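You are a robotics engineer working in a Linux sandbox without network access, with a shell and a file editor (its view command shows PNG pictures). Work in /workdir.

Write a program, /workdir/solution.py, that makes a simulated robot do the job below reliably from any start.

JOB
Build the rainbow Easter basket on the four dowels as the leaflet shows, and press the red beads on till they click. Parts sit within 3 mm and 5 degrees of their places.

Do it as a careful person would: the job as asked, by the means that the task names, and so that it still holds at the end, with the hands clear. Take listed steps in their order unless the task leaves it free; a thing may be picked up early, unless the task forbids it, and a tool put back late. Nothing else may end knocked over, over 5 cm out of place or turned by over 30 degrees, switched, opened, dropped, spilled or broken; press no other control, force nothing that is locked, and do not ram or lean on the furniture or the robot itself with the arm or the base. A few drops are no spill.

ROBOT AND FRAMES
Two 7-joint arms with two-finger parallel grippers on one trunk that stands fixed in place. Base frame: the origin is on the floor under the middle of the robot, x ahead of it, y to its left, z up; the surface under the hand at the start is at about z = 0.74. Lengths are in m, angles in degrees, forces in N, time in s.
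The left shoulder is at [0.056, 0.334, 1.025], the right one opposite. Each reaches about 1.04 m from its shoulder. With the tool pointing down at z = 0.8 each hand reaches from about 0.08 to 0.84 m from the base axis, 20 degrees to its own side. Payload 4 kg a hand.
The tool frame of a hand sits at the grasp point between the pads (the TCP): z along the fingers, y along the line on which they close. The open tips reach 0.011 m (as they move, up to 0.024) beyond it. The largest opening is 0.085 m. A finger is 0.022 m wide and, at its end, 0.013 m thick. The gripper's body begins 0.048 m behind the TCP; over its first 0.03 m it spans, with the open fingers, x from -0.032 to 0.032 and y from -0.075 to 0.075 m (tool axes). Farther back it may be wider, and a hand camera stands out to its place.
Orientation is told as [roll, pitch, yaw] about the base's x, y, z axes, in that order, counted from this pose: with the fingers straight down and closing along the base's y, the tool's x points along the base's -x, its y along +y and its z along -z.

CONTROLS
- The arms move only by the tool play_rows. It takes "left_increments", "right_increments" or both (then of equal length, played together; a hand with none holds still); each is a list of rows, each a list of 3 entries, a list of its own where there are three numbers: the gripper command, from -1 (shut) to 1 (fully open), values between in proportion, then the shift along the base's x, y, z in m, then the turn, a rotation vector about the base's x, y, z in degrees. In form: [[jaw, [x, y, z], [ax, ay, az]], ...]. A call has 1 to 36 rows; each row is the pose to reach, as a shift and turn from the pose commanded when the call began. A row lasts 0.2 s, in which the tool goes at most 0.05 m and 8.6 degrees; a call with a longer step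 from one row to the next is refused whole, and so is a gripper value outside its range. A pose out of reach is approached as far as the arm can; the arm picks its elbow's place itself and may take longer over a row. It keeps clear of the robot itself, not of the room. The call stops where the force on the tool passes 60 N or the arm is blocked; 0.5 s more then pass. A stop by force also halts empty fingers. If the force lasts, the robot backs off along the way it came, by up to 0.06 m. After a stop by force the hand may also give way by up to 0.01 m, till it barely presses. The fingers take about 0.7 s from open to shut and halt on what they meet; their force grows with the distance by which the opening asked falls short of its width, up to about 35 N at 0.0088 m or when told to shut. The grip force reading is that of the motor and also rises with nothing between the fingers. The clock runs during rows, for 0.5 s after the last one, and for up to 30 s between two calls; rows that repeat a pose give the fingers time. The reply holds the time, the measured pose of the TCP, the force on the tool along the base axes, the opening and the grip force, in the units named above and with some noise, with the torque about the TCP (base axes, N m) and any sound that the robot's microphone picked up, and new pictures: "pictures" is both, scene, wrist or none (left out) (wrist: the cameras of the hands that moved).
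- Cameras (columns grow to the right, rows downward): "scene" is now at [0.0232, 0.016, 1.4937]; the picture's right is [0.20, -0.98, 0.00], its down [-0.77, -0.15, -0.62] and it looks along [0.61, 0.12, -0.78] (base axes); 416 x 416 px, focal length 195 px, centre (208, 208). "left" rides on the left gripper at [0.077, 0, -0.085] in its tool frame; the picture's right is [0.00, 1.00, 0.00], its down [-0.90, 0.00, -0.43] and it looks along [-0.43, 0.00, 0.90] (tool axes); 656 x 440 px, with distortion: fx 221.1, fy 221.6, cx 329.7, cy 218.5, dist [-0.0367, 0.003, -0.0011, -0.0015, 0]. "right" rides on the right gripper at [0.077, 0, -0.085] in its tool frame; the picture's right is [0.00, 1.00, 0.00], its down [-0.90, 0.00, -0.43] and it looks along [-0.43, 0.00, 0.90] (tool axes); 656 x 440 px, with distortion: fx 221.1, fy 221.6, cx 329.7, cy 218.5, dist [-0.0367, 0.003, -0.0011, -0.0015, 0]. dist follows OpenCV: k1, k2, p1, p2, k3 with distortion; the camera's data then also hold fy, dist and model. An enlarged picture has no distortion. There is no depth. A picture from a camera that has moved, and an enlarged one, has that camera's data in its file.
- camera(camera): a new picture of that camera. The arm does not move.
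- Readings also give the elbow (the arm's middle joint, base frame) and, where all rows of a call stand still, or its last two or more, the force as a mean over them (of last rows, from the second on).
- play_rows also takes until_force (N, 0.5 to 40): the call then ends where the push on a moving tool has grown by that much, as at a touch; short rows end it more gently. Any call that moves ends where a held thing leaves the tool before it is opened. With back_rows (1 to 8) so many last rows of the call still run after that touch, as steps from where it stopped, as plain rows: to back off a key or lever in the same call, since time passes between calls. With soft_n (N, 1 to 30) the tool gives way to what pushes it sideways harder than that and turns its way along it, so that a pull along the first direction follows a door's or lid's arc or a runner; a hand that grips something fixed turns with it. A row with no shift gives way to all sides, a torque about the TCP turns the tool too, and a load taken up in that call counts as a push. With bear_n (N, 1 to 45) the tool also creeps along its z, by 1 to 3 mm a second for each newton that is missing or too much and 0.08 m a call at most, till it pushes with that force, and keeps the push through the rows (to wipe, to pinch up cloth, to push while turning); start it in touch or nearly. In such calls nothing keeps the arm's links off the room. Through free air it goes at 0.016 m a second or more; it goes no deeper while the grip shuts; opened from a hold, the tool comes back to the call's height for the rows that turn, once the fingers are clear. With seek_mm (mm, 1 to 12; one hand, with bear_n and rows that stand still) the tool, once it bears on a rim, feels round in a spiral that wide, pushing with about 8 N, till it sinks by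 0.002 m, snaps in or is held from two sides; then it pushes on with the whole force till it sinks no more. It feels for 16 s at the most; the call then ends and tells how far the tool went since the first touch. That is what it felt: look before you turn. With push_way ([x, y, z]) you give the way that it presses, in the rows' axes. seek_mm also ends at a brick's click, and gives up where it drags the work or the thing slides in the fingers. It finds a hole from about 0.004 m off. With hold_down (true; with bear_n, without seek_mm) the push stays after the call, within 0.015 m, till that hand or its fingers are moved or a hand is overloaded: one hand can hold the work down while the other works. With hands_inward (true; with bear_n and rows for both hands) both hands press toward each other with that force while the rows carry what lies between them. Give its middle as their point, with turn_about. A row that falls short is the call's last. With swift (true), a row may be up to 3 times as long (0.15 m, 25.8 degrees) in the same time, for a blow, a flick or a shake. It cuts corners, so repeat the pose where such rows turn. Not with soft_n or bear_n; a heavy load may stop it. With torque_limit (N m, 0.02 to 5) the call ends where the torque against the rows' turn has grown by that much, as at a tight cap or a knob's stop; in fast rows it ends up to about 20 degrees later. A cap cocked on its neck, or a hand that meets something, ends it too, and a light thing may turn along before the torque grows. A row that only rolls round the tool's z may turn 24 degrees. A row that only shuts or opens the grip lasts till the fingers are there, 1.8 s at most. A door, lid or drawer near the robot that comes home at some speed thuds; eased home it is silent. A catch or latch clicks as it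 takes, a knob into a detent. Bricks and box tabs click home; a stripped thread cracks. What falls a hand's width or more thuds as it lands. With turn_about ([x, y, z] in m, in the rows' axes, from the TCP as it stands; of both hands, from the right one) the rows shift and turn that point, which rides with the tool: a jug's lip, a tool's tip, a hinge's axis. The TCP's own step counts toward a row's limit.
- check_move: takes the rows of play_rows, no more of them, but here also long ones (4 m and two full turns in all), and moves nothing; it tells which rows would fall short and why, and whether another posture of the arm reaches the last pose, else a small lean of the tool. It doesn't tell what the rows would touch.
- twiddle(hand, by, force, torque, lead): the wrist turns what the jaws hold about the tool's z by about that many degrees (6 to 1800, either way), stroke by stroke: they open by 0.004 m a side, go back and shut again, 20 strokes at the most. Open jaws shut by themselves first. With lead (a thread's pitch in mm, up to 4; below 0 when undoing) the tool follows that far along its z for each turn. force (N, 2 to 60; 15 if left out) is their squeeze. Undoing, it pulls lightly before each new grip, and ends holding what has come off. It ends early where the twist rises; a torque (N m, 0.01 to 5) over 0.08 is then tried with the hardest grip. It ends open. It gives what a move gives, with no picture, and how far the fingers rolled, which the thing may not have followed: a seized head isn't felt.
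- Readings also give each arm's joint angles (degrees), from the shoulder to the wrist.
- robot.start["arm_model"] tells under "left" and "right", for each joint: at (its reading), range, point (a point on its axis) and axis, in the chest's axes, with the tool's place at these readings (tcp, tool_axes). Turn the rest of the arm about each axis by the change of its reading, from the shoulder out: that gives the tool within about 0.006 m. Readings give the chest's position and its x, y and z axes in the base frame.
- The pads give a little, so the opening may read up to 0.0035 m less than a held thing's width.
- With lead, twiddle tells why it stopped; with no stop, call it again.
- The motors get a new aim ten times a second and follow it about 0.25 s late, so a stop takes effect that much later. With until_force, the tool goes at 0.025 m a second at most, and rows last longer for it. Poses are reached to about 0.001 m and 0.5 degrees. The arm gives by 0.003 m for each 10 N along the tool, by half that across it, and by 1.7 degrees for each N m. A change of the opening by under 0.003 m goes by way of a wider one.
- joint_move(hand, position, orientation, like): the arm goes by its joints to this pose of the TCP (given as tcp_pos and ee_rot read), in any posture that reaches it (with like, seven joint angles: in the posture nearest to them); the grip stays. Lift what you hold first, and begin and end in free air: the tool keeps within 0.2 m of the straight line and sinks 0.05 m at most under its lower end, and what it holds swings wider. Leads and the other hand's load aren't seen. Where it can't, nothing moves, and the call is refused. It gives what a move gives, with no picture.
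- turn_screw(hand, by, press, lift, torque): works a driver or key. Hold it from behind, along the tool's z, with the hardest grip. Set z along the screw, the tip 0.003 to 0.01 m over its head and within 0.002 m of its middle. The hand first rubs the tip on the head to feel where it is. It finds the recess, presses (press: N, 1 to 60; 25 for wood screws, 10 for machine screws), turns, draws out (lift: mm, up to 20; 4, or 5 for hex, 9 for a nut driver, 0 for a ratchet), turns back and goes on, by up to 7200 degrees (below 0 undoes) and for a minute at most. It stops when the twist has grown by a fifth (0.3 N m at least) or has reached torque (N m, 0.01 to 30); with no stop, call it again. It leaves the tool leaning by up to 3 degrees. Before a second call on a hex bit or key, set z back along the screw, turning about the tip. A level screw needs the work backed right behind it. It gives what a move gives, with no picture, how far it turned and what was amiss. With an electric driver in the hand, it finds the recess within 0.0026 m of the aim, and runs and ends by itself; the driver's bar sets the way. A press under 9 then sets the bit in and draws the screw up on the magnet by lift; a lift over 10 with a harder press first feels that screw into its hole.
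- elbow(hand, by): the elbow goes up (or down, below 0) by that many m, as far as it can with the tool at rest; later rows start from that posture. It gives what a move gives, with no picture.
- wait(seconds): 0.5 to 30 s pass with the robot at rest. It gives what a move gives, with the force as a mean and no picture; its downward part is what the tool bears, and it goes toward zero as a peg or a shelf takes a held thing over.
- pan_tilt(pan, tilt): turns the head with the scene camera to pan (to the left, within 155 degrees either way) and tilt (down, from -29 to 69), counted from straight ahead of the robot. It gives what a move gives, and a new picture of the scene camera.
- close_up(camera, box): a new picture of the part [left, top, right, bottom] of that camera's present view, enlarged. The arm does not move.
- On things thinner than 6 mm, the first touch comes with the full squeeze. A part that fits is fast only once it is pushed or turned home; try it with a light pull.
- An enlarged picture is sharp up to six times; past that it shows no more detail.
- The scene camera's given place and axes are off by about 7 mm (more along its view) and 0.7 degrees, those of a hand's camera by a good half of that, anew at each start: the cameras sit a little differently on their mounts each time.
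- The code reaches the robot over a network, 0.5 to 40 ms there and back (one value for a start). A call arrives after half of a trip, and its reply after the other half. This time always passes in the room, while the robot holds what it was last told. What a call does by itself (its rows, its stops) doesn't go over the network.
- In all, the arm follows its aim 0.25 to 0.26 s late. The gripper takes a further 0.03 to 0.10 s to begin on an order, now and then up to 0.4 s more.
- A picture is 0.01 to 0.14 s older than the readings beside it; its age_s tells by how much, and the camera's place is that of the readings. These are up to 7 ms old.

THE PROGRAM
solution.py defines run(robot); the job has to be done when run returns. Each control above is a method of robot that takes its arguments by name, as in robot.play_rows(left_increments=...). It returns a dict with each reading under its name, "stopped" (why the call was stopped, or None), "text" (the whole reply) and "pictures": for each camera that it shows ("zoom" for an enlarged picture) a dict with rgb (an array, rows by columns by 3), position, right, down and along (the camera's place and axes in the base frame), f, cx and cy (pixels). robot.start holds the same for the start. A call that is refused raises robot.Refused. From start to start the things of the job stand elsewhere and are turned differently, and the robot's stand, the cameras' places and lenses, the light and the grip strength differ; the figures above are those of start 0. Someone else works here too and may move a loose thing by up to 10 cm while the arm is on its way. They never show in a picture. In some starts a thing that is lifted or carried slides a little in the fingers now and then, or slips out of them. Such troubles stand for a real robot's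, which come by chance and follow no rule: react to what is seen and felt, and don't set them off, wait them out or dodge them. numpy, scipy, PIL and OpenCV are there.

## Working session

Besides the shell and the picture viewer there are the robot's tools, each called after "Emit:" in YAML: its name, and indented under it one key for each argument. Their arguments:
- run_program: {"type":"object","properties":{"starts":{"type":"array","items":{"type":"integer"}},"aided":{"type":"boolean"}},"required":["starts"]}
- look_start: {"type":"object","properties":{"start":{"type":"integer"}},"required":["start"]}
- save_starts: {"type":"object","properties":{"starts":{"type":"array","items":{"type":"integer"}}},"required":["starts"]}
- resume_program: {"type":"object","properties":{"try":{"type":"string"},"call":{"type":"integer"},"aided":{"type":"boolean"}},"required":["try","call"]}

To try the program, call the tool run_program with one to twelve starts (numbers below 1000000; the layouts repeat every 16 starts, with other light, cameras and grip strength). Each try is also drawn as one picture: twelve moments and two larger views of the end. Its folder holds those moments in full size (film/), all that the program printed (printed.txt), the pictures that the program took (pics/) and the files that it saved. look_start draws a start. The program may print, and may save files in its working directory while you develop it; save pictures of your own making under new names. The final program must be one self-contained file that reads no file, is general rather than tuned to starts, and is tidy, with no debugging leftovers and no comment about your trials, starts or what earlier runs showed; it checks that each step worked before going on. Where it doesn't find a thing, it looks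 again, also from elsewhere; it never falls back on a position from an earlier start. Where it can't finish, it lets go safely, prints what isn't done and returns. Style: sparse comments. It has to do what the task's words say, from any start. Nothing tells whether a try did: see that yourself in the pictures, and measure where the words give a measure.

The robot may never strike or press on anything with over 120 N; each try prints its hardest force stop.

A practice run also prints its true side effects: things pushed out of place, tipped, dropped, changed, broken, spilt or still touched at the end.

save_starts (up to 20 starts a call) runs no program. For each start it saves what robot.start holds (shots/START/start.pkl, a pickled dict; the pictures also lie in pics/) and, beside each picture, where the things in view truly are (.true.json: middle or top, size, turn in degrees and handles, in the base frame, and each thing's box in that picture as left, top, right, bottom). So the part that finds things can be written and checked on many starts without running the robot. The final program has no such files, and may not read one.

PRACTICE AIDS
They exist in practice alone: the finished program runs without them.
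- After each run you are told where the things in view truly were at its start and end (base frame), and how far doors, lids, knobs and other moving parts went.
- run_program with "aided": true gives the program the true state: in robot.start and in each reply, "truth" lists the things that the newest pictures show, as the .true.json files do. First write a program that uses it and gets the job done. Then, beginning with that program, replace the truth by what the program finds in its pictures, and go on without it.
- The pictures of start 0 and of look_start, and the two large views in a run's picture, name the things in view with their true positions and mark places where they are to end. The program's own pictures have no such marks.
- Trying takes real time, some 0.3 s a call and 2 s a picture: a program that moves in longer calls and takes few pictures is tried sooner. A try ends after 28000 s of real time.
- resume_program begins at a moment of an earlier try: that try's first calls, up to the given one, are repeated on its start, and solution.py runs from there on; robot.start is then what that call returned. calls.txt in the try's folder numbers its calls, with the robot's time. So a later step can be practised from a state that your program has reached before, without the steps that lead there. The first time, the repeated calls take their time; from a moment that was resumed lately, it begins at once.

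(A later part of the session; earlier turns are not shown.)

View /workdir/v.png

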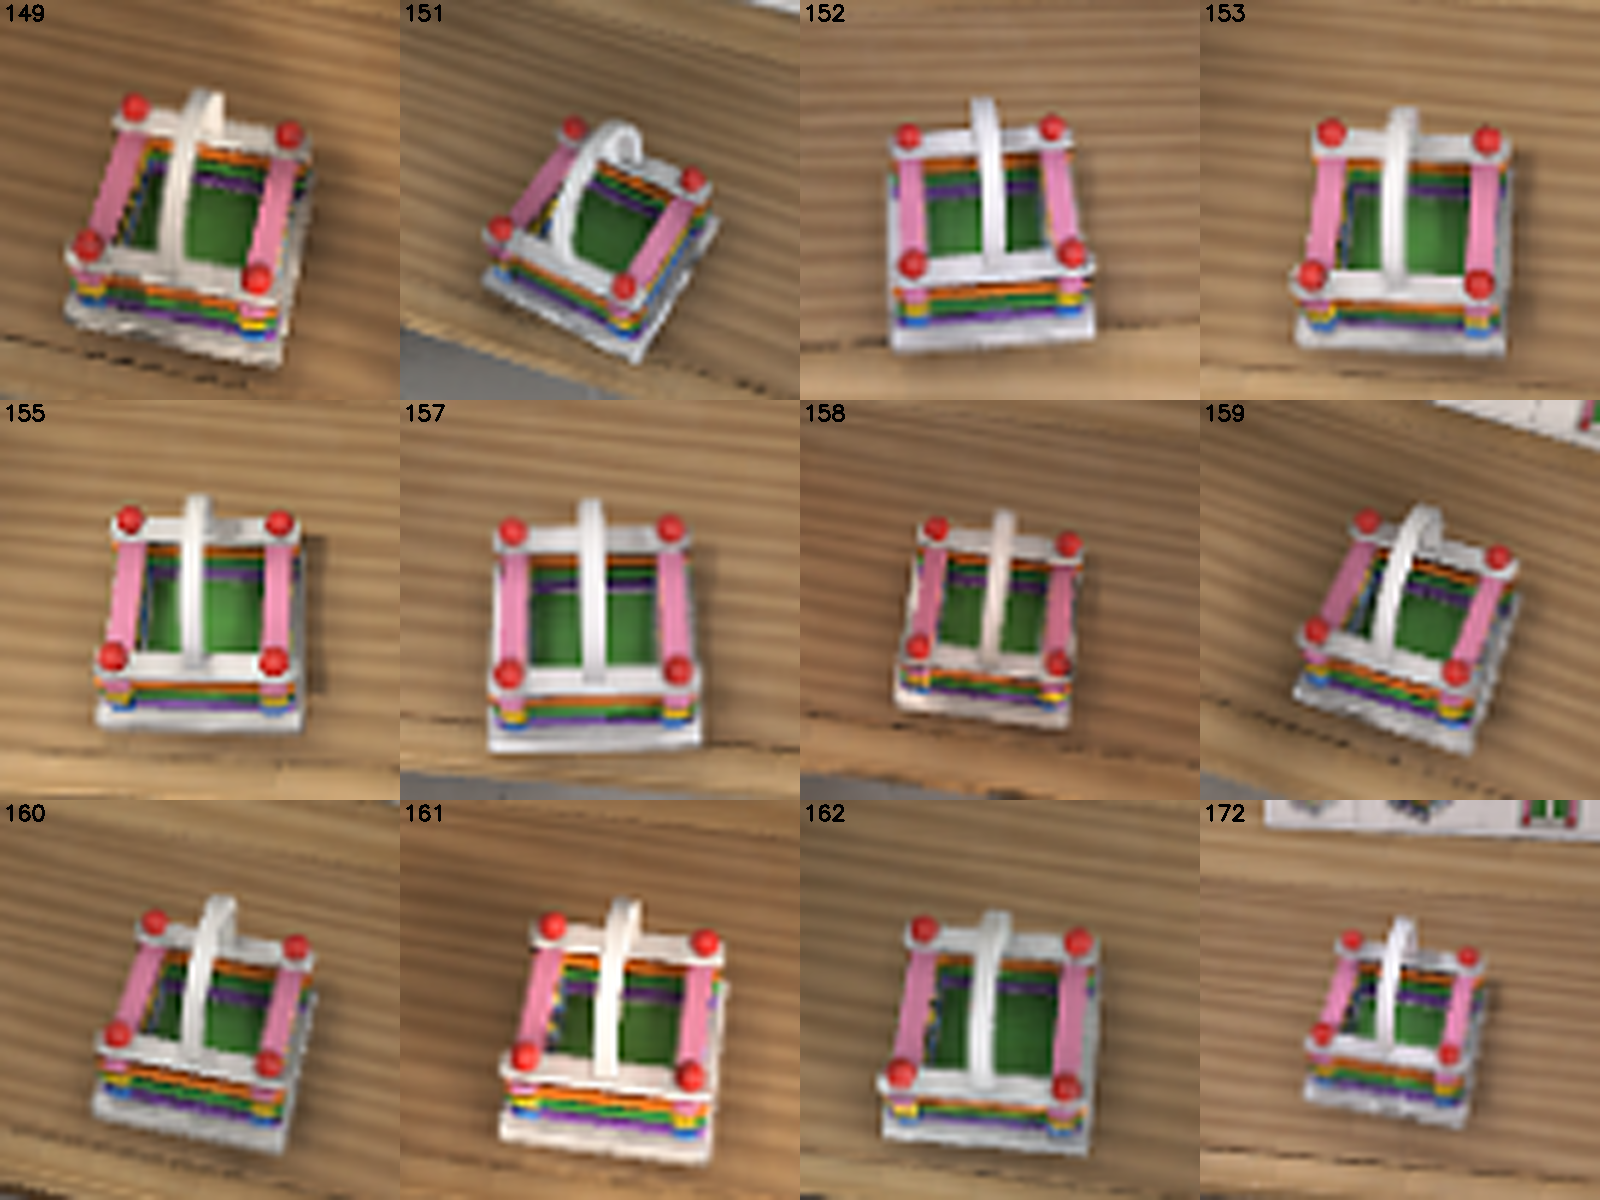

